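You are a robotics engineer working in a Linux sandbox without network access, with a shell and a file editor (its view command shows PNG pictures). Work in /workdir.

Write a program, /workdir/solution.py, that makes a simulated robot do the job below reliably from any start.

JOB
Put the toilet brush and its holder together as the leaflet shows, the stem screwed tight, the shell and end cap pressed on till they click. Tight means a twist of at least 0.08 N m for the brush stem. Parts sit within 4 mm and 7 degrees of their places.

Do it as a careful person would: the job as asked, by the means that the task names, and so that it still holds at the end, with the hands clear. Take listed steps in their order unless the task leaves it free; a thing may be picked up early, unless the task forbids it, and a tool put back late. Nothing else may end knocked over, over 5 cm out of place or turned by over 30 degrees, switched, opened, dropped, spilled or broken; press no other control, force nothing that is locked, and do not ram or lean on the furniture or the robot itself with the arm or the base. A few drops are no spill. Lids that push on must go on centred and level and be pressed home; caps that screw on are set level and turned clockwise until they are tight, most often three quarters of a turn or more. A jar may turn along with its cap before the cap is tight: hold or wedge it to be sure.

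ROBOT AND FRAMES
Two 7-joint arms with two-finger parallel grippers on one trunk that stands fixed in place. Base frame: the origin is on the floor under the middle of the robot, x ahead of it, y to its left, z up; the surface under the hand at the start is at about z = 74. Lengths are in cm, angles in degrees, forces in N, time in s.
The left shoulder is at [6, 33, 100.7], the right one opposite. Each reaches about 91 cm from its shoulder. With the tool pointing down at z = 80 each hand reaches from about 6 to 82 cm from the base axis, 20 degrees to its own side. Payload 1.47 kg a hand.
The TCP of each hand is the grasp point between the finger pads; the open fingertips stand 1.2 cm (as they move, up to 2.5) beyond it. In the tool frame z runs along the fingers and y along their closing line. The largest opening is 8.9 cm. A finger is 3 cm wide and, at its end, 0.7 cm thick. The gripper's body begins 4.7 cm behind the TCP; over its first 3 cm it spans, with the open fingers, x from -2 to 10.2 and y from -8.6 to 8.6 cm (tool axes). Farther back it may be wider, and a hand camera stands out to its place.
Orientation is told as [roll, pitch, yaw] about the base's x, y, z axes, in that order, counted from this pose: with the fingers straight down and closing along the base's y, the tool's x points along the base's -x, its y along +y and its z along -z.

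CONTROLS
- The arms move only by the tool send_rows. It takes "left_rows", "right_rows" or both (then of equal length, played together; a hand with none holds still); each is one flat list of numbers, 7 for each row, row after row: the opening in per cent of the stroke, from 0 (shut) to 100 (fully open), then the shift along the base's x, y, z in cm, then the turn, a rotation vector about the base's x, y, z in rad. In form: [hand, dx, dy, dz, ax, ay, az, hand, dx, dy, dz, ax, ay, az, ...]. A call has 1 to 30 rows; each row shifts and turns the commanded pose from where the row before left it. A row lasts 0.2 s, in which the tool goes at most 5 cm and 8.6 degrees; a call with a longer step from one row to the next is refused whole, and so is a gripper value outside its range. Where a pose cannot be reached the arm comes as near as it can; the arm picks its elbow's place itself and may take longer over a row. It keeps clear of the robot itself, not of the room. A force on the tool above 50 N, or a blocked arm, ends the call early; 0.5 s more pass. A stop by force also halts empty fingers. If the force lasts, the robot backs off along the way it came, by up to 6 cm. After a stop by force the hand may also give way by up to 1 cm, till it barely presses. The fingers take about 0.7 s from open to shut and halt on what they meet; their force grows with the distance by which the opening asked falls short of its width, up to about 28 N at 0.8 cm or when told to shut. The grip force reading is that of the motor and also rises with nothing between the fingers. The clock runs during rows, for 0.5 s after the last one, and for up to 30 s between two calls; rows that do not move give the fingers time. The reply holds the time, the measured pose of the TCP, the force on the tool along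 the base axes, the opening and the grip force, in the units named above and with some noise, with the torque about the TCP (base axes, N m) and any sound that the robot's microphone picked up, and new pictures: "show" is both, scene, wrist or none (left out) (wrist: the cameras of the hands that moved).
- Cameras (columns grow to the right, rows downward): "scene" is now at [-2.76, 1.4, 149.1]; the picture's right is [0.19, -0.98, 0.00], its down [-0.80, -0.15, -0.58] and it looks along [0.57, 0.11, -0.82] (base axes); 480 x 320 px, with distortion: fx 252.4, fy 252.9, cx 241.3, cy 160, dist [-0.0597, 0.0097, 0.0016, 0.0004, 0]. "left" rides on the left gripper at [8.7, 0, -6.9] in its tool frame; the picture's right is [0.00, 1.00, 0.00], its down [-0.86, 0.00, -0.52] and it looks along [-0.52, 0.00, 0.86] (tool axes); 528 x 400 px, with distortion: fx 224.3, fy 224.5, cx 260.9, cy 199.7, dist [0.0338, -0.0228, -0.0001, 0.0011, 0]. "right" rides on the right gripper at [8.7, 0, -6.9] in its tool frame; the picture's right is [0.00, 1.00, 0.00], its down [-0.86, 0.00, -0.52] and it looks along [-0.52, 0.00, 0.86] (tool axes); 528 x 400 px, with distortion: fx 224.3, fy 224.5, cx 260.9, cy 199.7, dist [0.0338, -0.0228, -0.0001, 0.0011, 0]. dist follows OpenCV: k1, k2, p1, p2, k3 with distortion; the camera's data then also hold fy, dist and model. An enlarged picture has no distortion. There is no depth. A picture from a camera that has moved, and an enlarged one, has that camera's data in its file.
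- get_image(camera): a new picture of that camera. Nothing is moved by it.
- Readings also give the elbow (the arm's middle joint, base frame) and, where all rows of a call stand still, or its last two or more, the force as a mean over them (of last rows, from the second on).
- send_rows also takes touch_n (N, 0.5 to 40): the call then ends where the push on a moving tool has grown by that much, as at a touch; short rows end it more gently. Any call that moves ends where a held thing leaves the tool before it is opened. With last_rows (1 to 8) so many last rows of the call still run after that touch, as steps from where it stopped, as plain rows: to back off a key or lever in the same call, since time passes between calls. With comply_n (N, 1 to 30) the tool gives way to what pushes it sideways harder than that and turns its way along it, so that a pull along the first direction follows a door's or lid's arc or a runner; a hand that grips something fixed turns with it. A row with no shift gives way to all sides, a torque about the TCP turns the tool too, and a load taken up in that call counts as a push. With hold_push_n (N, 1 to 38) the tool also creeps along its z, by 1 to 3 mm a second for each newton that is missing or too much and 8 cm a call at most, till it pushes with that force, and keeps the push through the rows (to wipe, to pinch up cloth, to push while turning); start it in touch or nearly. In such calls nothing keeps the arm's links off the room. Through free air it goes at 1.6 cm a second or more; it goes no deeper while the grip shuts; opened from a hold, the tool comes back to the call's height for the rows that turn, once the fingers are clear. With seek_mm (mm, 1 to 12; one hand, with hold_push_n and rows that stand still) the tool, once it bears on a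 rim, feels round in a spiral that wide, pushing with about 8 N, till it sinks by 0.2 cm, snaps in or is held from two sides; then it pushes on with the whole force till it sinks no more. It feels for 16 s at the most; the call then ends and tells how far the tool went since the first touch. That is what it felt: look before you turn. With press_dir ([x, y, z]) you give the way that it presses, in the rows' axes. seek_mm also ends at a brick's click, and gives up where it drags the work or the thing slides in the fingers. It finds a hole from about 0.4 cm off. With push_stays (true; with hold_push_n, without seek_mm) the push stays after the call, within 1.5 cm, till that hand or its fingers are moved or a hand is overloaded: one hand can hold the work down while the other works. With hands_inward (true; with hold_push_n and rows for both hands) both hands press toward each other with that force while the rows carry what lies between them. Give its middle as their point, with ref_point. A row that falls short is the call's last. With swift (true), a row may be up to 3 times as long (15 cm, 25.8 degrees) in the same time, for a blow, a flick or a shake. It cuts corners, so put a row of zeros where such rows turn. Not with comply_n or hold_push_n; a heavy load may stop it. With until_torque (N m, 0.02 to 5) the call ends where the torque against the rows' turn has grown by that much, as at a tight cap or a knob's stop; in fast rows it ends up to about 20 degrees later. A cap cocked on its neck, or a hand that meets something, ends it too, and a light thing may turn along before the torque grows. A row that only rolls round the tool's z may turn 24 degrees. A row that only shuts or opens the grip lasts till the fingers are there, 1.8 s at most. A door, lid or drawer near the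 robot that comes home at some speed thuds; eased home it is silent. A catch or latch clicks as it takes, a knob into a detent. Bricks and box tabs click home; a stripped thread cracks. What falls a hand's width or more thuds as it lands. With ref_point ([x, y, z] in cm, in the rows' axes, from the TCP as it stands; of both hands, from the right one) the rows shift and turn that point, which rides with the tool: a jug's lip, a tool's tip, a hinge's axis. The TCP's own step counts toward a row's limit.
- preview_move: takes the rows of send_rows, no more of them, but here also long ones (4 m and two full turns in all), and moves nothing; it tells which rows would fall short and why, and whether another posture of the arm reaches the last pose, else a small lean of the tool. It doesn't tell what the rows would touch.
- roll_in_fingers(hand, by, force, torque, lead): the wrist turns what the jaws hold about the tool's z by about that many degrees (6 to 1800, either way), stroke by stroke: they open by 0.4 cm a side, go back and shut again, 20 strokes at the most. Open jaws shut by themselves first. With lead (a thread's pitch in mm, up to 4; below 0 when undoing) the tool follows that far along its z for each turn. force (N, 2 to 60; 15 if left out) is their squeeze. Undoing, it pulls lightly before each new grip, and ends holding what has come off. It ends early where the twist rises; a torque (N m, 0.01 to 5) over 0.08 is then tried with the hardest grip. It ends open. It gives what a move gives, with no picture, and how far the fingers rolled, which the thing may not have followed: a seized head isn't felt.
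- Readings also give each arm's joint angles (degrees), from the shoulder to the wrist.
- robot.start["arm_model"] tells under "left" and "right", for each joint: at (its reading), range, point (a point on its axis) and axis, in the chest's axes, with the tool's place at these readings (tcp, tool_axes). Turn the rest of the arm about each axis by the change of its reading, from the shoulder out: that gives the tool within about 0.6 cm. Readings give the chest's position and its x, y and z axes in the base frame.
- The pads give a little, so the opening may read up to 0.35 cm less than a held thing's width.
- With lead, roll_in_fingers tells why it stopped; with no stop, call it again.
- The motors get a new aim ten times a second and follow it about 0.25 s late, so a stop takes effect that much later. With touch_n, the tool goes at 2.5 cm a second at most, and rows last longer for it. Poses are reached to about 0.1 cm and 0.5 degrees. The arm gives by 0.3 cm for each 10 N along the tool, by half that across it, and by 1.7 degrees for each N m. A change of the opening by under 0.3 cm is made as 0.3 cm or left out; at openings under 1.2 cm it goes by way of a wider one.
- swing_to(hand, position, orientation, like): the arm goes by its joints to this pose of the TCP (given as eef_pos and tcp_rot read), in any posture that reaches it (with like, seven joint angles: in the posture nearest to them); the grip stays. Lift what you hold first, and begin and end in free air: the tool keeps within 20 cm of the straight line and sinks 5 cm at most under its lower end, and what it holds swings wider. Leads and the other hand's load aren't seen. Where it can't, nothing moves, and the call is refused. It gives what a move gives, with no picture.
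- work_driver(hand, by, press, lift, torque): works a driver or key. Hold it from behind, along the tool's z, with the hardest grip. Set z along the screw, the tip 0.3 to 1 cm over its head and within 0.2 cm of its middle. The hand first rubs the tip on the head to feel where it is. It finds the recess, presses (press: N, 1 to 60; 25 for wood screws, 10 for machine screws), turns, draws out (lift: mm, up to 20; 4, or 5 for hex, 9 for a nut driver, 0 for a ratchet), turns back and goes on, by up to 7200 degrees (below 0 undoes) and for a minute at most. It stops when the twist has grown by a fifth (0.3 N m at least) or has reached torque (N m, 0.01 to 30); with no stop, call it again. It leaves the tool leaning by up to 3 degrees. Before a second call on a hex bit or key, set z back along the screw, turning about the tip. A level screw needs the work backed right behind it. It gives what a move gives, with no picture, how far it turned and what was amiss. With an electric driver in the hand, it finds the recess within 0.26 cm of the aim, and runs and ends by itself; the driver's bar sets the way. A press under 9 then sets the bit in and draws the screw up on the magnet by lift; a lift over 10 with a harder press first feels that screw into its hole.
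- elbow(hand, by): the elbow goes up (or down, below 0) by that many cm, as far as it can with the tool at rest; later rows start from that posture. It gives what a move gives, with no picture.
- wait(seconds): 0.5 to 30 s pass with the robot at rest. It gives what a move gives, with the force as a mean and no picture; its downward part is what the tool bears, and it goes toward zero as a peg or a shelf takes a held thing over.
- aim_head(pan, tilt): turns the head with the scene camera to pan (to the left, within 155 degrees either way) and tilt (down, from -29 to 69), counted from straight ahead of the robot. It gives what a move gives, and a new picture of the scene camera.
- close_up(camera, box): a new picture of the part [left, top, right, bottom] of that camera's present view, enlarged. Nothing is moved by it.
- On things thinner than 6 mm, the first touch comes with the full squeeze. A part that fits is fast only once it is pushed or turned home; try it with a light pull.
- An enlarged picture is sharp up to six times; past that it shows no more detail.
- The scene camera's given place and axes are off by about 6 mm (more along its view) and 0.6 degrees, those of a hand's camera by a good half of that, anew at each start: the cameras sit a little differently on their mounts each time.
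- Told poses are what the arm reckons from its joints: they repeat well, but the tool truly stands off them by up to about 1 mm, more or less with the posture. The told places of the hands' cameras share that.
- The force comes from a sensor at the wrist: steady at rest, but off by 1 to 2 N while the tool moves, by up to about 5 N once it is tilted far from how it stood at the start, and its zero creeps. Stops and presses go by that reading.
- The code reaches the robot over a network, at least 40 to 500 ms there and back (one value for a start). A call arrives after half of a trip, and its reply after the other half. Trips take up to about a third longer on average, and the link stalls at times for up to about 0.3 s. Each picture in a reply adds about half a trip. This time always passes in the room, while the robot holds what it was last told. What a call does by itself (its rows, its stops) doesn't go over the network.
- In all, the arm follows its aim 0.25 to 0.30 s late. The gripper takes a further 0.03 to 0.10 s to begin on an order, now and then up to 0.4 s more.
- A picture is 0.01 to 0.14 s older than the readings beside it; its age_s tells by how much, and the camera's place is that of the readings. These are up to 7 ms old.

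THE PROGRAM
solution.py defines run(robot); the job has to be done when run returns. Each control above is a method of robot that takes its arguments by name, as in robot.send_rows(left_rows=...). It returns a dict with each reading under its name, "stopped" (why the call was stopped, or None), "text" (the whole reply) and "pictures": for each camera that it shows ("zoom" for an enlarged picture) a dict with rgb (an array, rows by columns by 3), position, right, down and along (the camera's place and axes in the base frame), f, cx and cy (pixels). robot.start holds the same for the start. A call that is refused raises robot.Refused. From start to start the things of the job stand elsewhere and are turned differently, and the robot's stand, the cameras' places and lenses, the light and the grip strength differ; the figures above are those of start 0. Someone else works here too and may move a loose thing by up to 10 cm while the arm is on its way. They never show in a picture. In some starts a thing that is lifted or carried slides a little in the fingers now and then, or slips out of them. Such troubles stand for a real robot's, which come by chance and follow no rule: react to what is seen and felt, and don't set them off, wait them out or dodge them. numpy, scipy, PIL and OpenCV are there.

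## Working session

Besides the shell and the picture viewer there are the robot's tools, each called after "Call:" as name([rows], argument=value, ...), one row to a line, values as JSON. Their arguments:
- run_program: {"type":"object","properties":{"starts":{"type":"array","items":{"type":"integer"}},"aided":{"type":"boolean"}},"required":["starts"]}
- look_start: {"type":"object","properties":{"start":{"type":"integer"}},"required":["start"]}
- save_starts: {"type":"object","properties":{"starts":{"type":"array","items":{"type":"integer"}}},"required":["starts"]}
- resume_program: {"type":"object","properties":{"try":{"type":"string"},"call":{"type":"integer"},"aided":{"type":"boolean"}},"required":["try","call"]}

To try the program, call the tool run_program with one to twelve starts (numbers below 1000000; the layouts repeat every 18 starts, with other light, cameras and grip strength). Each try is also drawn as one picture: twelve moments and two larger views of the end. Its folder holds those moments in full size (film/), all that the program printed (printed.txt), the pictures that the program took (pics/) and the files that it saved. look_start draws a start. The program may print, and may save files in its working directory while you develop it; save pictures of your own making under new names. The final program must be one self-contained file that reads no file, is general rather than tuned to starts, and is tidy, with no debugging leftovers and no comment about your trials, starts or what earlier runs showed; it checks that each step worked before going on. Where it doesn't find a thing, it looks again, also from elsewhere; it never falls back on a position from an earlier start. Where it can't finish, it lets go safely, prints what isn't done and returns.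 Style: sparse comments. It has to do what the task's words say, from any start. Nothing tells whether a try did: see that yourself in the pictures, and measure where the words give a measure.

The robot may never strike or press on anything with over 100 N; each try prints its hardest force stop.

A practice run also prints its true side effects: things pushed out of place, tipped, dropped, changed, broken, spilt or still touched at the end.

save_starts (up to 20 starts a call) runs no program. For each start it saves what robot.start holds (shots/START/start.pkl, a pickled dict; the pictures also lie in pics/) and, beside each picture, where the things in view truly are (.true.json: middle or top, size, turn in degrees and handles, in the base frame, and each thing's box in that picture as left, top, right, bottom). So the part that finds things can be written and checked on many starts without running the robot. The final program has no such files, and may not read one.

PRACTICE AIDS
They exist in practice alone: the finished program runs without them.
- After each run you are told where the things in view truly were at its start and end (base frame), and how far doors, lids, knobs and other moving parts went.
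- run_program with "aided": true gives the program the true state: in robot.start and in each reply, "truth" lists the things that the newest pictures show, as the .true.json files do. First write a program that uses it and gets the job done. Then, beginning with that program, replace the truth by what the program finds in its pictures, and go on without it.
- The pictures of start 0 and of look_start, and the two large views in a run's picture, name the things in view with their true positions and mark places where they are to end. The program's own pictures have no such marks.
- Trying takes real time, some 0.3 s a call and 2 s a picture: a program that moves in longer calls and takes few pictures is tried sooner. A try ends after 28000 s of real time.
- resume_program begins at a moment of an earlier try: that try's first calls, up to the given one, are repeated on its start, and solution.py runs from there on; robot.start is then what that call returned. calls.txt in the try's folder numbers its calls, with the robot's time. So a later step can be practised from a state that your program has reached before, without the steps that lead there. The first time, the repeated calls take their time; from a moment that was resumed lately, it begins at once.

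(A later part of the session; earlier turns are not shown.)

View /workdir/pics/m1.png

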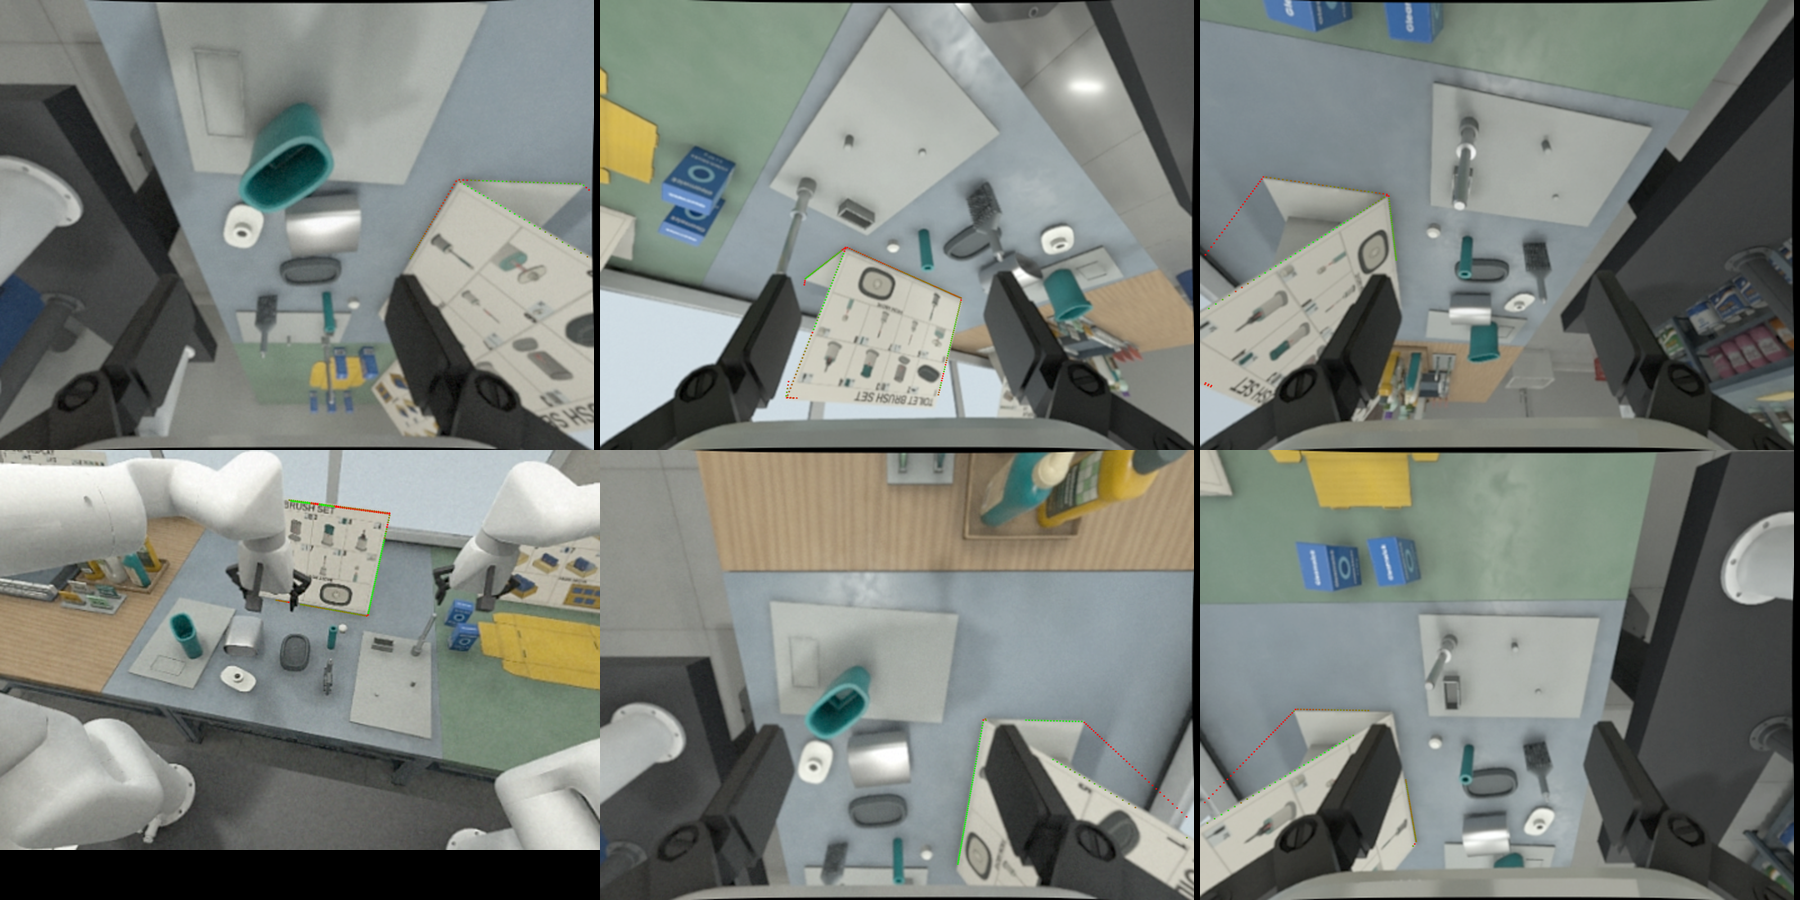

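```bash
cd /workdir && ls && wc -l src/*.py && cat src/a_geo.py src/b_arm.py
```

```text
dev
ed.py
last.sh
lay.py
mk.sh
mk2.sh
mont.py
pics
runs
shots
solution.py
src
start0
   76 src/a_geo.py
  179 src/b_arm.py
   79 src/c_shape.py
  119 src/d_parts.py
  168 src/e_view.py
   77 src/f_find.py
  698 total
"""Puts the toilet brush and its holder together.

The parts are found by fitting the edges of their models to the pictures. Each is taken in a grasp
that also suits its place, or else passed to the other hand, and is measured again before it goes in.
Lengths are in cm; a pose is a 4 by 4 matrix in the base frame.
"""
import functools
import itertools

import cv2
import numpy as np
from numpy.linalg import inv, norm
from scipy import ndimage
from scipy.spatial import cKDTree
from scipy.spatial.transform import Rotation

X, Y, Z = np.eye(3)
TABLE = 74.0
STROKE = 8.9


# ---------------------------------------------------------------- geometry

def pose(rotation=np.eye(3), position=(0, 0, 0)):
    T = np.eye(4)
    T[:3, :3], T[:3, 3] = rotation, position
    return T


def shift(offset):
    return pose(position=offset)


def turn(axis, degrees, about=(0, 0, 0)):
    R = cv2.Rodrigues(np.radians(degrees) * np.asarray(axis, float))[0]
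    return pose(R, about - R @ about)


def unit(v):
    return v / np.maximum(norm(v, axis=-1, keepdims=True), 1e-9)


def frame(x, y, z, position):
    return pose(Rotation.from_matrix(np.array([x, y, z]).T).as_matrix(), position)


def apply(T, points):
    return points @ T[:3, :3].T + T[:3, 3]


def spin(A, B):
    """The rotation vector that turns pose A into pose B."""
    return Rotation.from_matrix(B[..., :3, :3] @ np.swapaxes(A[..., :3, :3], -1, -2)).as_rotvec()


def angle(A, B):
    return np.degrees(norm(spin(A, B), axis=-1))


def between(A, B, step=4.0):
    """Evenly spaced poses on the straight way from A to B, without A."""
    way, twist = B[:3, 3] - A[:3, 3], np.degrees(spin(A, B))
    count = max(1, int(np.ceil(max(norm(way) / step, norm(twist) / 7.5))))
    return [shift(t * way) @ turn(twist, t, A[:3, 3]) @ A for t in np.arange(1, count + 1) / count]


def lattice(*axes):
    return np.stack(np.meshgrid(*axes, indexing='ij'), -1).reshape(-1, len(axes))


def thinned(points, spacing):
    return points[np.unique(np.round(points / spacing), axis=0, return_index=True)[1]]


DOWN = turn(Y, 180)


# ---------------------------------------------------------------- the robot

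class Chain:
    """Kinematics of one arm, for many postures at once."""

    RADII = np.array([7.5, 7.5, 7.5, 7.5, 7, 7, 7, 7, 5, 4.5, 4.5])

    def __init__(self, start, side):
        model = start['arm_model'][side]
        chest = frame(*start['chest axes'], start['chest position'])
        self.zero = np.radians(model['at'])
        self.low, self.high = np.radians(model['range']).T
        self.points = apply(chest, np.array(model['point']))
        self.axes = unit(np.array(model['axis'])) @ chest[:3, :3].T
        self.tool = chest @ frame(*model['tool_axes'], model['tcp'])

    def forward(self, q):
        """Tool poses, joint points and joint axes for postures q."""
        R, p = np.tile(np.eye(3), (len(q), 1, 1)), np.zeros((len(q), 3))
        points, axes = np.zeros((2, len(q), 7, 3))
        for j, (point, axis) in enumerate(zip(self.points, self.axes)):
            points[:, j], axes[:, j] = R @ point + p, R @ axis
            a, K = (q[:, j] - self.zero[j])[:, None, None], np.cross(axis, -np.eye(3))
            R = R @ (np.eye(3) + np.sin(a) * K + (1 - np.cos(a)) * (K @ K))
            p = points[:, j] - R @ point
        T = np.tile(np.eye(4), (len(q), 1, 1))
        T[:, :3, :3], T[:, :3, 3] = R, p
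        return T @ self.tool, points, axes

    def solve(self, goals, q, steps=30):
        """Postures near q for the goals, with costs that are infinite where they fall short."""
        goals = np.array(goals)
        for remaining in range(steps, -1, -1):
            T, points, axes = self.forward(q)
            error = np.c_[(goals[:, :3, 3] - T[:, :3, 3]) / 30, spin(T, goals)]
            if not remaining:
                break
            J = np.concatenate([np.cross(axes, T[:, None, :3, 3] - points) / 30, axes], 2)
            inverse = J @ inv(J.transpose(0, 2, 1) @ J + 0.001 * np.eye(6))
            ease = 0.6 * (np.clip(q, self.low + 0.6, self.high - 0.6) - q) - q * [0, 0, 0.25, 0, 0.05, 0, 0]
            ease *= remaining > 4
            step = ease + (inverse @ (error - (ease[:, None] @ J)[:, 0])[..., None])[..., 0]
            step /= np.maximum(1, np.abs(step).max(1, keepdims=True) / 0.4)
            q = np.clip(q + step, self.low + 0.15, self.high - 0.15)
        room = np.c_[np.minimum(q - self.low, self.high - q), np.abs(q[:, 5]), q[:, 3] - 0.5]
        cost = q ** 2 @ [0.03, 0, 0.5, 0, 0.1, 0, 0.02] + 8 * (np.maximum(0, 0.5 - room) ** 2).sum(1)
        return q, np.where(norm(error, axis=1) < 0.004, cost, np.inf)

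    def reach(self, goals):
        """The best posture for each goal, and its cost."""
        goals = np.array(goals)
        wrists = [(roll, 75, twist) for roll in (0, 70, -70) for twist in (-120, 0, 120)]
        q = np.radians([[0, 0, 0, 90, *wrist] for wrist in wrists]) * np.ones((len(goals), 1, 1))
        way = goals[:, :3, 3] - 22 * goals[:, :3, 2] - self.points[0]
        q[:, :, 0] = self.axes[0, 2] * np.arctan2(way[:, 1], way[:, 0])[:, None]
        q, cost = self.solve(np.repeat(goals, len(wrists), 0), q.reshape(-1, 7))
        best = cost.reshape(len(goals), -1).argmin(1) + len(wrists) * np.arange(len(goals))
        return q[best], cost[best]

    def balls(self, q):
        """Centres of the balls that wrap the links."""
        T, points, axes = self.forward(q)
        shoulder, elbow, wrist = points[:, 0], points[:, 3], points[:, 5]
        return np.stack([shoulder + t * (elbow - shoulder) for t in (0.3, 0.65, 1)]
                        + [wrist + t * axes[:, 4] for t in (28, 21, 14, 7, 0)]
                        + [T[:, :3, 3] - t * T[:, :3, 2] for t in (26, 21, 17)], 1)


def tip(width):
    """How far the fingertips stand beyond the TCP."""
    return np.sqrt(5.5 ** 2 - (width / 2 - 0.9) ** 2) - 2.99


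def hand_boxes(width):
    """Lower and upper corners of the boxes that wrap a hand, in its tool frame; the fingers come first."""
    y, z = width / 2, tip(width)
    fingers = np.array([[(-1.5, y, z - 3.8), (1.5, y + 0.7, z)],
                        [(-0.8, y + 0.5, z - 4.5), (0.8, y + 1.3, z - 1)],
                        [(-1.2, y + 0.3, z - 7), (1.2, y + 3.2, z - 4.2)]])
    mirrored = np.sort(fingers * [1, -1, 1], 1)
    body = [[(-1.2, -5.4 - 0.73 * y, -10), (1.2, 5.4 + 0.73 * y, z - 6.2)],
            [(-2.1, -5.2, -8), (2.1, 5.2, -4.7)],
            [(-4.5, -5.2, -15), (3.9, 5.2, -7.2)],
            [(2, -2, -12), (11.2, 2, -5.5)]]
    return np.concatenate([np.stack([fingers, mirrored], 1).reshape(-1, 2, 3), body])


def box_points(boxes, spacing):
    return np.concatenate([lattice(*[np.linspace(a, b, 2 + int((b - a) / spacing)) for a, b in box.T])
                           for box in boxes])


def box_distance(boxes, tools, points):
    """For each tool pose, how far its boxes stay from the points."""
    boxes, points = np.float32(boxes)[..., None], np.float32(points).T
    low, high = boxes[:, 0].min(0) - 4, boxes[:, 1].max(0) + 4
    distances = []
    for T in np.float32(tools):
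        local = T[:3, :3].T @ (points - T[:3, 3:])
        local = local[:, ((local > low) & (local < high)).all(0)]
        gap = np.maximum(boxes[:, 0] - local, local - boxes[:, 1])
        distances.append((norm(np.maximum(gap, 0), axis=1) + np.minimum(gap.max(1), 0)).min(initial=4))
    return np.array(distances)


class Figure:
    """The room that an arm takes up at one moment."""

    def __init__(self, arm):
        self.tool, self.boxes = arm.tool, hand_boxes(arm.opening)
        self.balls = arm.chain.balls(arm.joints[None])[0]

    def hides(self, eye, points):
        rays = points - eye
        local = rays @ self.tool[:3, :3] + 1e-9
        corners = self.boxes + [[-0.25], [0.25]] - apply(inv(self.tool), eye)
        t = corners[..., None] / local.T
        enter, leave = t.min(1).max(1), t.max(1).min(1)
        by_hand = ((enter < leave) & (enter > 0) & (enter < 1)).any(0)
        along = np.clip((self.balls - eye) @ rays.T / (rays ** 2).sum(1), 0, 1)
        passing = norm(along[..., None] * rays + eye - self.balls[:, None], axis=2)
        return by_hand | (passing < Chain.RADII[:, None]).any(0)


class Link:
    """Calls the robot and keeps its newest readings and what it has heard."""

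    def __init__(self, robot):
        self.robot, self.readings, self.sounds = robot, dict(robot.start), ''

    def __call__(self, control, **arguments):
        reply = getattr(self.robot, control)(**arguments)
        self.readings.update(reply)
        self.sounds += reply.get('heard', '')
        return reply


class Arm:
    def __init__(self, link, side):
        self.link, self.side = link, side
        self.chain = Chain(link.readings, side)
        self.width = STROKE
        self.load = self.grasp = None

    def reading(self, name):
        return np.array(self.link.readings[f'{self.side}_{name}'])

    @property
    def tool(self):
        rotation = Rotation.from_euler('xyz', self.reading('tcp_rot'), degrees=True)
        return pose(rotation.as_matrix(), self.reading('eef_pos')) @ DOWN

    @property
    def joints(self):
        return np.radians(self.reading('joint angles'))

    @property
    def opening(self):
        return float(self.reading('opening'))

    def follow(self, path, **options):
        """Moves through the poses; tells why it stopped early, or else gives an empty text."""
        poses = np.array([self.tool, *path])
        rows = np.c_[np.full(len(path), 100 * self.width / STROKE),
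                     np.diff(poses[:, :3, 3], axis=0), spin(poses[:-1], poses[1:])]
        for chunk in np.array_split(rows, -(-len(rows) // 30)):
            reply = self.link('send_rows', **{f'{self.side}_rows': chunk.ravel().tolist()}, **options)
            if reply['stopped']:
                return reply['stopped']
        return ''

    def slide(self, goal, step=4.0, **options):
        return self.follow(between(self.tool, goal, step), **options)

    def open(self, width):
        self.width = min(width, STROKE)
        self.follow([self.tool] * 2)
```

```bash
cd /workdir && cat src/c_shape.py src/d_parts.py
```

```text
# ---------------------------------------------------------------- models of the things

def ring(a, b, z, power, count=48):
    t = (np.arange(count) + 0.5) * 2 * np.pi / count
    r = (np.abs(np.cos(t)) ** power + np.abs(np.sin(t)) ** power) ** (-1 / power)
    return np.c_[a * r * np.cos(t), b * r * np.sin(t), np.full(count, z)]


def oval(*profile):
    """Rings of the holder's section, each given by its offset from the shell's outside and its height."""
    return [ring(5 + offset, 2.9 + offset, z, 3) for offset, z in profile]


def round_(*profile, count=48):
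    return [ring(radius, radius, z, 2, count) for radius, z in profile]


def square(*profile):
    return [ring(a, b, z, 1000, 4) for a, b, z in profile]


class Shape:
    """A solid made of lofts. Each is a closed run of rings: up the outside, then down the inside."""

    def __init__(self, *lofts, spacing=0.2):
        ends, faces, triangles = [], [], []
        for loft in map(np.array, lofts):
            ahead, aside = np.roll(loft, -1, 0), np.roll(loft, -1, 1)
            across = np.roll(ahead, -1, 1)
            normal = unit(np.cross(aside - ahead, across - loft))
            ends += [(loft, aside), (loft, ahead)]
            faces += [(normal, np.roll(normal, 1, 0)), (normal, np.roll(normal, 1, 1))]
            triangles += [(loft, aside, across), (loft, across, ahead)]
        ends, faces, triangles = (np.concatenate([np.stack(group, 2).reshape(-1, len(group), 3) for group in groups])
                                  for groups in (ends, faces, triangles))
        sides = triangles[:, 1:] - triangles[:, :1]
        areas = norm(np.cross(sides[:, 0], sides[:, 1]), axis=1) / 2
        self.triangles = triangles[areas > 1e-6]

        edges = ends[:, 1] - ends[:, 0]
        run = np.cumsum(norm(edges, axis=1))
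        marks = np.arange(spacing / 2, run[-1], spacing)
        edge = np.searchsorted(run, marks)
        self.tangents, self.faces = unit(edges[edge]), faces[edge]
        self.marks = ends[edge, 1] - self.tangents * (run[edge] - marks)[:, None]
        self.sharp = self.faces.prod(1).sum(1) < 0.9

        random = np.random.default_rng(0)
        chosen = random.choice(len(areas), int(areas.sum() / spacing ** 2), p=areas / areas.sum())
        spread = (random.dirichlet([1, 1, 1], len(chosen))[..., None] * triangles[chosen]).sum(1)
        self.skin = random.permutation(thinned(np.r_[self.marks[self.sharp], spread], 2 * spacing))
        self.tree = cKDTree(self.skin)
        self.box = np.array([self.skin.min(0), self.skin.max(0)])
        self.middle = self.box.mean(0)
        self.radius = norm(self.skin - self.middle, axis=1).max()

    def edges(self, eye, count):
        """Points and tangents of the outline and of the creases that are in sight from the eye."""
        facing = np.einsum('ijk,ik->ij', self.faces, eye - self.marks) > 0
        found = np.flatnonzero((facing[:, 0] != facing[:, 1]) | (facing[:, 0] & self.sharp))
        found = found[np.linspace(0, len(found) - 1, min(count, len(found))).astype(int)]
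        found = found[~self.hides(eye, self.marks[found] + 0.02 * self.faces[found].sum(1))]
        return self.marks[found], self.tangents[found]

    @functools.cache
    def template(self, direction):
        """A few edge points about the middle, as seen from that direction."""
        marks, tangents = self.edges(self.middle + 50 * unit(np.array(direction)), 70)
        return marks - self.middle, tangents

    def hides(self, eye, points):
        corners = self.triangles - eye
        planes = np.cross(np.roll(corners, 1, 1), np.roll(corners, -1, 1))
        volume = (planes[:, 0] * corners[:, 0]).sum(1)
        front = volume > 1e-6
        a, b, c = np.float32(planes[front]).transpose(1, 0, 2) @ np.float32(points - eye).T
        return ((np.minimum(np.minimum(a, b), c) > 0) & (a + b + c > np.float32(1.002 * volume[front, None]))).any(0)


# Mean and spread of log brightness, green over red and blue over green, each against the table's.
METAL = (0, -0.05, -0.05), (0.6, 0.05, 0.05)
DARK = (-0.6, 0, -0.02), (0.27, 0.08, 0.08)
TEAL = (-0.7, 0.75, -0.04), (0.6, 0.35, 0.12)
WHITE = (0.4, -0.08, -0.08), (0.25, 0.06, 0.06)


class Thing:
    """Something on the table; its pose is None till it has been found."""

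    name = ''
    lofts = ()
    spacing = 0.2
    period = 180
    rests = (np.eye(4),)
    tint = METAL
    freedom = (2, 2, 1, 0.2, 0.2, 0.3)

    def __init__(self):
        self.shape = Shape(*self.lofts, spacing=self.spacing)
        self.pose = None

    @property
    def middle(self):
        return apply(self.pose, self.shape.middle)

    @property
    def skin(self):
        return apply(self.pose, self.shape.skin)

    def overlap(self, other):
        return (other.shape.tree.query(apply(inv(other.pose), self.skin[:100]))[0] < 0.4).mean()

    def may_hide(self, eye, other):
        ray = other.middle - eye
        t = np.clip((self.middle - eye) @ ray / (ray @ ray), 0, 1)
        return norm(eye + t * ray - self.middle) < self.shape.radius + t * other.shape.radius


UPRIGHT, INVERTED, FLAT, ON_EDGE = np.eye(4), turn(X, 180), turn(X, 90), turn(Y, 90)


class Board(Thing):
    name = 'board'
    lofts = [square((0, 0, 0), (10, 15, 0), (10, 15, 0.8), (0, 0, 0.8))]
    spacing = 0.3
    freedom = (2, 2, 0.05, 0.002, 0.002, 0.3)


class Rack(Board):
    name = 'rack'
    lofts = Board.lofts + [
        np.add(round_((1.3, 0.8), (1.3, 3.3), (0.95, 3.3), (0.95, 0.8), count=24), (5.5, 10, 0)),
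        np.add(square((3, 1.3, 0.8), (3, 1.3, 3.2), (2.7, 1, 3.2), (2.7, 1, 0.8)), (-4, 10, 0)),
        np.add(round_((0, 0.8), (0.58, 0.8), (0.58, 3.2), (0, 3.2), count=16), (5, -1, 0)),
        np.add(round_((0, 0.8), (0.55, 0.8), (0.55, 1.3), (0, 1.3), count=16), (-4, -6, 0))]
    period = 360


class Foot(Thing):
    name = 'foot'
    tint = DARK
    lofts = [round_((0, 0.8), (0, 0)) + oval((1.4, 0), (1.4, 0.8), (0.8, 1.8), (0.3, 1.8), (0.06, 1.5), (0.06, 0.8))]


class Shell(Thing):
    name = 'shell'
    lofts = [oval((-0.1, 0), (0, 0.2), (0, 10.5), (-0.12, 10.5), (-0.3, 10.15), (-0.3, 0))]
    rests = FLAT, ON_EDGE, UPRIGHT


class Cup(Thing):
    name = 'cup'
    tint = TEAL
    lofts = [oval((-0.6, 0), (-0.4, 0.3), (-0.4, 8.5), (0, 8.5), (0, 9.7), (-0.5, 9.7), (-0.7, 9.4), (-0.7, 0))]
    rests = UPRIGHT, turn(X, 87), turn(Y, 87), INVERTED


class Head(Thing):
    name = 'head'
    tint = DARK
    lofts = [[ring(a, b, z, 4) for a, b, z in ((0, 0, 0), (2.3, 0.3, 0), (2.48, 0.45, 0.3), (2.48, 0.45, 7.1))]
             + round_((0.7, 9), (0.7, 12.8), (0.28, 12.8), (0.28, 13.75), (0.2, 13.9), (0, 13.9))]
    rests = UPRIGHT, FLAT


class Guard(Thing):
    name = 'guard'
    tint = WHITE
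    lofts = [oval((-1, 0), (-0.8, 0.25), (-0.8, 0.65), (0, 0.65), (0, 1.05))
             + round_((1.5, 1.05), (1.5, 2.35), (0.82, 2.35), (0.82, 0.25), (1, 0))]
    rests = UPRIGHT, INVERTED


class Stem(Thing):
    name = 'stem'
    lofts = [round_((0, 0), (0.79, 0), (0.79, 6.7), (1.1, 6.7), (1.1, 7), (0.6, 7), (0.6, 16.25), (0.45, 16.5),
                    (0, 16.5), count=32)]
    period = 0
    rests = UPRIGHT, FLAT


class Grip(Thing):
    name = 'grip'
    tint = TEAL
    lofts = [round_((0.78, 0), (1.18, 0), (1.18, 8.5), (0.78, 8.5), (0.64, 8.35), (0.64, 0.15), count=32)]
    period = 0
    rests = UPRIGHT, FLAT


class Cap(Thing):
    name = 'cap'
    tint = WHITE
    lofts = [round_((0.8, 0), (1.25, 0), (1.25, 1.5), (0.8, 2), (0, 2), (0, 1), (0.62, 1), (0.62, 0.2), count=32)]
    spacing = 0.1
    period = 0
    rests = UPRIGHT, INVERTED, FLAT
```

```bash
cd /workdir && cat src/e_view.py src/f_find.py
```

```text
# ---------------------------------------------------------------- vision

class Camera:
    def __init__(self, name, picture):
        self.name = name
        self.size = np.array(picture['rgb'].shape[1::-1])
        self.f, self.centre = picture['f'], np.array([picture['cx'], picture['cy']])
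        self.error = np.eye(4)
        self.table_tint = np.zeros(3)


def told_pose(picture):
    return frame(picture['right'], picture['down'], picture['along'], picture['position'])


def sample(image, pixels):
    """The image's values at an array of pixels; zero outside of it."""
    count = pixels.size // 2
    grid = np.resize(np.float32(pixels), (count // 256 + 1, 256, 2))
    values = cv2.remap(image, grid, None, cv2.INTER_LINEAR).reshape(-1, 3)
    return values[:count].reshape(*pixels.shape[:-1], 3)


class View:
    """A picture without distortion, with its camera's pose and the arms that stand in it."""

    def __init__(self, camera, picture, figures):
        self.camera, self.figures = camera, figures
        self.told = told_pose(picture)
        self.pose = self.told @ camera.error
        self.f, self.centre = picture['f'], np.array([picture['cx'], picture['cy']])
        self.rgb = np.ascontiguousarray(picture['rgb'])
        if 'dist' in picture:
            lens, plain = (np.array([[self.f, 0, self.centre[0]], [0, fy, self.centre[1]], [0, 0, 1]])
                           for fy in (picture['fy'], self.f))
            self.rgb = cv2.undistort(self.rgb, lens, np.array(picture['dist'], float), None, plain)
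        smooth = cv2.GaussianBlur(np.float32(self.rgb), (0, 0), 0.7)
        self.tint = cv2.transform(np.log(smooth + 6), np.array([[1 / 3] * 3, [-1, 1, 0], [0, -1, 1]]))
        light = cv2.GaussianBlur(smooth.mean(2), (0, 0), 4)[..., None] + 30
        self.slopes = [cv2.Scharr(smooth, -1, *order) / 32 / light for order in ((1, 0), (0, 1))]
        self.faint = 0.01 + 2.5 * float(np.median(norm(self.slopes[0][::4, ::4], axis=2)))

    @property
    def eye(self):
        return self.pose[:3, 3]

    def project(self, points):
        local = (points - self.eye) @ self.pose[:3, :3]
        return local[..., :2] / np.maximum(local[..., 2:], 0.01) * self.f + self.centre

    def scale(self, point):
        """Pixels to the cm."""
        return self.f / max((point - self.eye) @ self.pose[:3, 2], 5)

    def shows(self, points):
        pixels = self.project(points)
        shown = ((pixels > 3) & (pixels < self.camera.size - 4)).all(1)
        for figure in self.figures:
            shown[shown] = ~figure.hides(self.eye, points[shown])
        return shown

    def normals(self, points, tangents):
        return unit(self.project(points + 0.01 * tangents) - self.project(points)) @ [[0, 1], [-1, 0]]

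    def likeness(self, tint, points):
        """How well the picture's colour at the points agrees with a tint."""
        off = (sample(self.tint, self.project(points)) - self.camera.table_tint - tint[0]) / tint[1]
        return np.exp(-0.5 * (off ** 2).sum(-1))

    def edge_field(self, blur):
        """The direction of the edges round each pixel, as a vector at twice their angle."""
        dx, dy = self.slopes
        xx, xy, yy = (dx * dx).sum(2), (dx * dy).sum(2), (dy * dy).sum(2)
        power = cv2.dilate(xx + yy, np.ones((3, 3))) + self.faint ** 2
        return blur * cv2.GaussianBlur(np.dstack([xx - yy, 2 * xy]) / power[..., None], (0, 0), blur)


class Match:
    """The picture's edges that lie near each point of a thing's edges, measured across them."""

    def __init__(self, view, thing, others, reach, count):
        self.view, self.thing = view, thing
        marks, tangents = thing.shape.edges(apply(inv(thing.pose), view.eye), count)
        points = apply(thing.pose, marks)
        shown = view.shows(points)
        for other in others:
            if other is not thing and other.may_hide(view.eye, thing):
                back = inv(other.pose)
                shown[shown] = ~other.shape.hides(apply(back, view.eye), apply(back, points[shown]))
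        self.marks, self.share = marks[shown], shown.mean()
        if not shown.any():
            return
        self.scale = view.scale(thing.middle)
        self.pixels = view.project(points[shown])
        self.normals = view.normals(points[shown], tangents[shown] @ thing.pose[:3, :3].T)
        half = int(max(reach * self.scale, 4))
        steps = np.arange(-half, half + 1.)
        dx, dy = (sample(slope, self.pixels[:, None] + steps[:, None] * self.normals[:, None])
                  for slope in view.slopes)
        nx, ny = self.normals.T[..., None, None]
        across, along = norm(dx * nx + dy * ny, axis=2), norm(dx * ny - dy * nx, axis=2)
        before, here, after = across[:, :-2], across[:, 1:-1], across[:, 2:]
        peak = (here > before) & (here >= after)
        self.steps = steps[1:-1] + peak * (after - before) / np.maximum(4 * here - 2 * before - 2 * after, 1e-9)
        power = peak * np.maximum(here - 1.5 * along[:, 1:-1], 0) ** 2
        self.strength = power / (power + view.faint ** 2)

    def weigh(self, blur):
        """For each point, how well an edge bears it out, and how many pixels away that edge is."""
        points = apply(self.thing.pose, self.marks)
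        gaps = self.steps - ((self.view.project(points) - self.pixels) * self.normals).sum(1, keepdims=True)
        weights = self.strength * np.exp(-0.5 * gaps ** 2 / self.variance(blur))
        return weights.max(1), (weights ** 2 * gaps).sum(1) / ((weights ** 2).sum(1) + 1e-12)

    def variance(self, blur):
        return (blur * self.scale) ** 2 + 1

    def slopes(self):
        """How the points move across their edges as the thing moves, and as the camera does."""
        points, R = apply(self.thing.pose, self.marks), self.view.pose[:3, :3]
        local = (points - self.view.eye) @ R
        slope = np.c_[self.normals, -(self.normals * local[:, :2]).sum(1) / local[:, 2]] * self.view.f / local[:, 2:]
        return (np.c_[slope @ R.T, np.cross(points - self.thing.middle, slope @ R.T)],
                -np.c_[slope, np.cross(local, slope)])


def match_all(things, views, others, reach, count):
    matches = [Match(view, thing, [*things, *others], reach, count) for view in views for thing in things]
    return [match for match in matches if len(match.marks) > 5]


def small_move(twist):
    return pose(cv2.Rodrigues(twist[3:])[0], twist[:3])


def fit(things, views, others=(), blurs=(0.4, 0.2, 0.08, 0.03), count=300, anchor=None, calibrate=False):
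    """Moves the things till their edges lie on those of the views.

    Each camera but the anchor may give way a little; when calibrating, it keeps what it gave.
    """
    cameras = list({view.camera: None for view in views})
    slots = {item: np.arange(6) + 6 * i for i, item in enumerate([*things, *cameras])}
    slack = [0.5 if calibrate else 0.005 if camera is anchor else 0.05 for camera in cameras]
    stiffness = np.concatenate([thing.freedom for thing in things] + [[s] * 3 + [s / 50] * 3 for s in slack]) ** -2.
    origins = [(thing.pose, thing.middle) for thing in things]
    state = np.zeros(len(stiffness))
    for view in views:
        view.pose = view.told @ view.camera.error
    for blur in blurs:
        matches = match_all(things, views, others, 3 * blur, count)
        for _ in range(4):
            H, g = np.diag(stiffness), -stiffness * state
            for match in matches:
                support, gaps = match.weigh(blur)
                J, slot = np.hstack(match.slopes()), np.r_[slots[match.thing], slots[match.view.camera]]
                weighted = J.T * support / match.variance(blur) * 200 / count
                H[np.ix_(slot, slot)] += weighted @ J
                g[slot] += weighted @ gaps
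            state += np.linalg.solve(H, g)
            for thing, (origin, middle) in zip(things, origins):
                thing.pose = shift(middle) @ small_move(state[slots[thing]]) @ shift(-middle) @ origin
            for view in views:
                view.pose = view.told @ view.camera.error @ small_move(state[slots[view.camera]])
    if calibrate:
        for camera in cameras:
            camera.error = camera.error @ small_move(state[slots[camera]])


def evidence(thing, views, others):
    """How well the views bear out the thing's pose, from 0 to 1."""
    for other in others:
        if other is not thing and other.tint == thing.tint and thing.overlap(other) > 0.3:
            return 0
    total, weight = 0, 0.1
    for match in match_all([thing], views, others, 0.1, 200):
        inside = apply(thing.pose, thing.shape.skin[:150])
        inside = inside[match.view.shows(inside)]
        colour = match.view.likeness(thing.tint, inside).mean() if len(inside) else 0
        total += match.share * match.weigh(0.03)[0].mean() * min(1, 0.4 + 1.5 * colour)
        weight += match.share
    return total / weight


def guesses(thing, rest, views, area, floor):
    """Poses of a thing resting in the given way somewhere in the area, the likeliest first."""
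    shape = thing.shape
    step = 0.4 + 0.04 * shape.radius
    spots = lattice(*[np.arange(low, high, step) for low, high in area], [0.])
    spots[:, 2] = floor(spots) - apply(rest, shape.skin - shape.middle)[:, 2].min()
    shown = np.array([view.shows(spots) for view in views])
    probes = spots[:, None] + 0.5 * apply(rest, shape.skin[:6] - shape.middle)
    colour = (shown * [view.likeness(thing.tint, probes).mean(1) for view in views]).sum(0) / (shown.sum(0) + 0.1)
    spots, shown, colour = spots[colour > 0.3], shown[:, colour > 0.3], colour[colour > 0.3]
    if not len(spots):
        return
    fields = [view.edge_field(0.55 * step * view.scale(spots[seen].mean(0))) if seen.any() else None
              for view, seen in zip(views, shown)]
    period = thing.period if abs(rest[2, 2]) > 0.99 else 360
    turns = [turn(Z, yaw) @ rest for yaw in np.arange(0, period + 1e-6, np.degrees(1.4 * step / shape.radius))]
    scores = np.zeros((len(turns), len(spots)))
    cells = np.floor((spots[:, :2] - spots[:, :2].min(0)) / 14) @ [100, 1]
    for cell, (view, field, seen) in itertools.product(np.unique(cells), zip(views, fields, shown)):
        chosen = np.flatnonzero((cells == cell) & seen)
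        if len(chosen):
            for score, T in zip(scores, turns):
                score[chosen] += template_score(shape, T[:3, :3], spots[chosen], view, field)
    scores *= (1 + colour) / (shown.sum(0) + 1)
    while scores.max() > 0:
        best, spot = np.unravel_index(scores.argmax(), scores.shape)
        yield shift(spots[spot]) @ turns[best] @ shift(-shape.middle)
        scores[np.ix_(angle(turns[best], np.array(turns)) < 25, norm(spots - spots[spot], axis=1) < 2.5 * step)] = 0


def template_score(shape, R, spots, view, field):
    """How well the edges of the shape, turned by R, agree with the view's at each of some nearby spots."""
    centre = spots.mean(0)
    marks, tangents = shape.template(tuple(np.round(5 * unit(view.eye - centre) @ R)))
    marks = marks @ R.T
    nx, ny = view.normals(centre + marks, tangents @ R.T).T
    axes = view.pose[:3, :3]
    x, y, z = np.float32((spots - view.eye) @ axes).T[..., None] + np.float32(marks @ axes).T[:, None]
    z = np.float32(view.f) / z
    u, v = np.float32(view.centre)
    found = cv2.remap(field, x * z + u, y * z + v, cv2.INTER_NEAREST)
    return found.reshape(len(spots), -1) @ np.float32(np.c_[nx * nx - ny * ny, 2 * nx * ny]).ravel() / len(marks)


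def stereo_points(left, right):
    """The points that two views taken side by side show clearly."""
    base = right.eye - left.eye
    along = unit(np.cross(base, left.pose[:3, 1]))
    common = frame(unit(base), np.cross(along, unit(base)), along, left.eye)
    lens = np.array([[left.f, 0, left.centre[0]], [0, left.f, left.centre[1]], [0, 0, 1]])
    padded = lens + 64 * np.outer(X, Z)
    pair = [cv2.warpPerspective(view.rgb, padded @ common[:3, :3].T @ view.pose[:3, :3] @ inv(lens),
                                (view.camera.size + (64, 0)).tolist()) for view in (left, right)]
    matcher = cv2.StereoSGBM_create(0, 64, 5, 600, 2400, 1, uniquenessRatio=15, speckleWindowSize=150, speckleRange=1)
    disparity = matcher.compute(*pair) / 16
    texture = np.abs(cv2.Sobel(cv2.GaussianBlur(pair[0], (0, 0), 1), cv2.CV_32F, 1, 0)).max(2)
    rows, columns = np.nonzero((disparity > 9) & (disparity < 62) & (texture > 25))
    rays = np.c_[columns, rows, np.ones(len(rows))] @ inv(padded).T
    points = apply(common, rays * left.f * norm(base) / disparity[rows, columns, None])
    return points[left.shows(points) & right.shows(points)]
```

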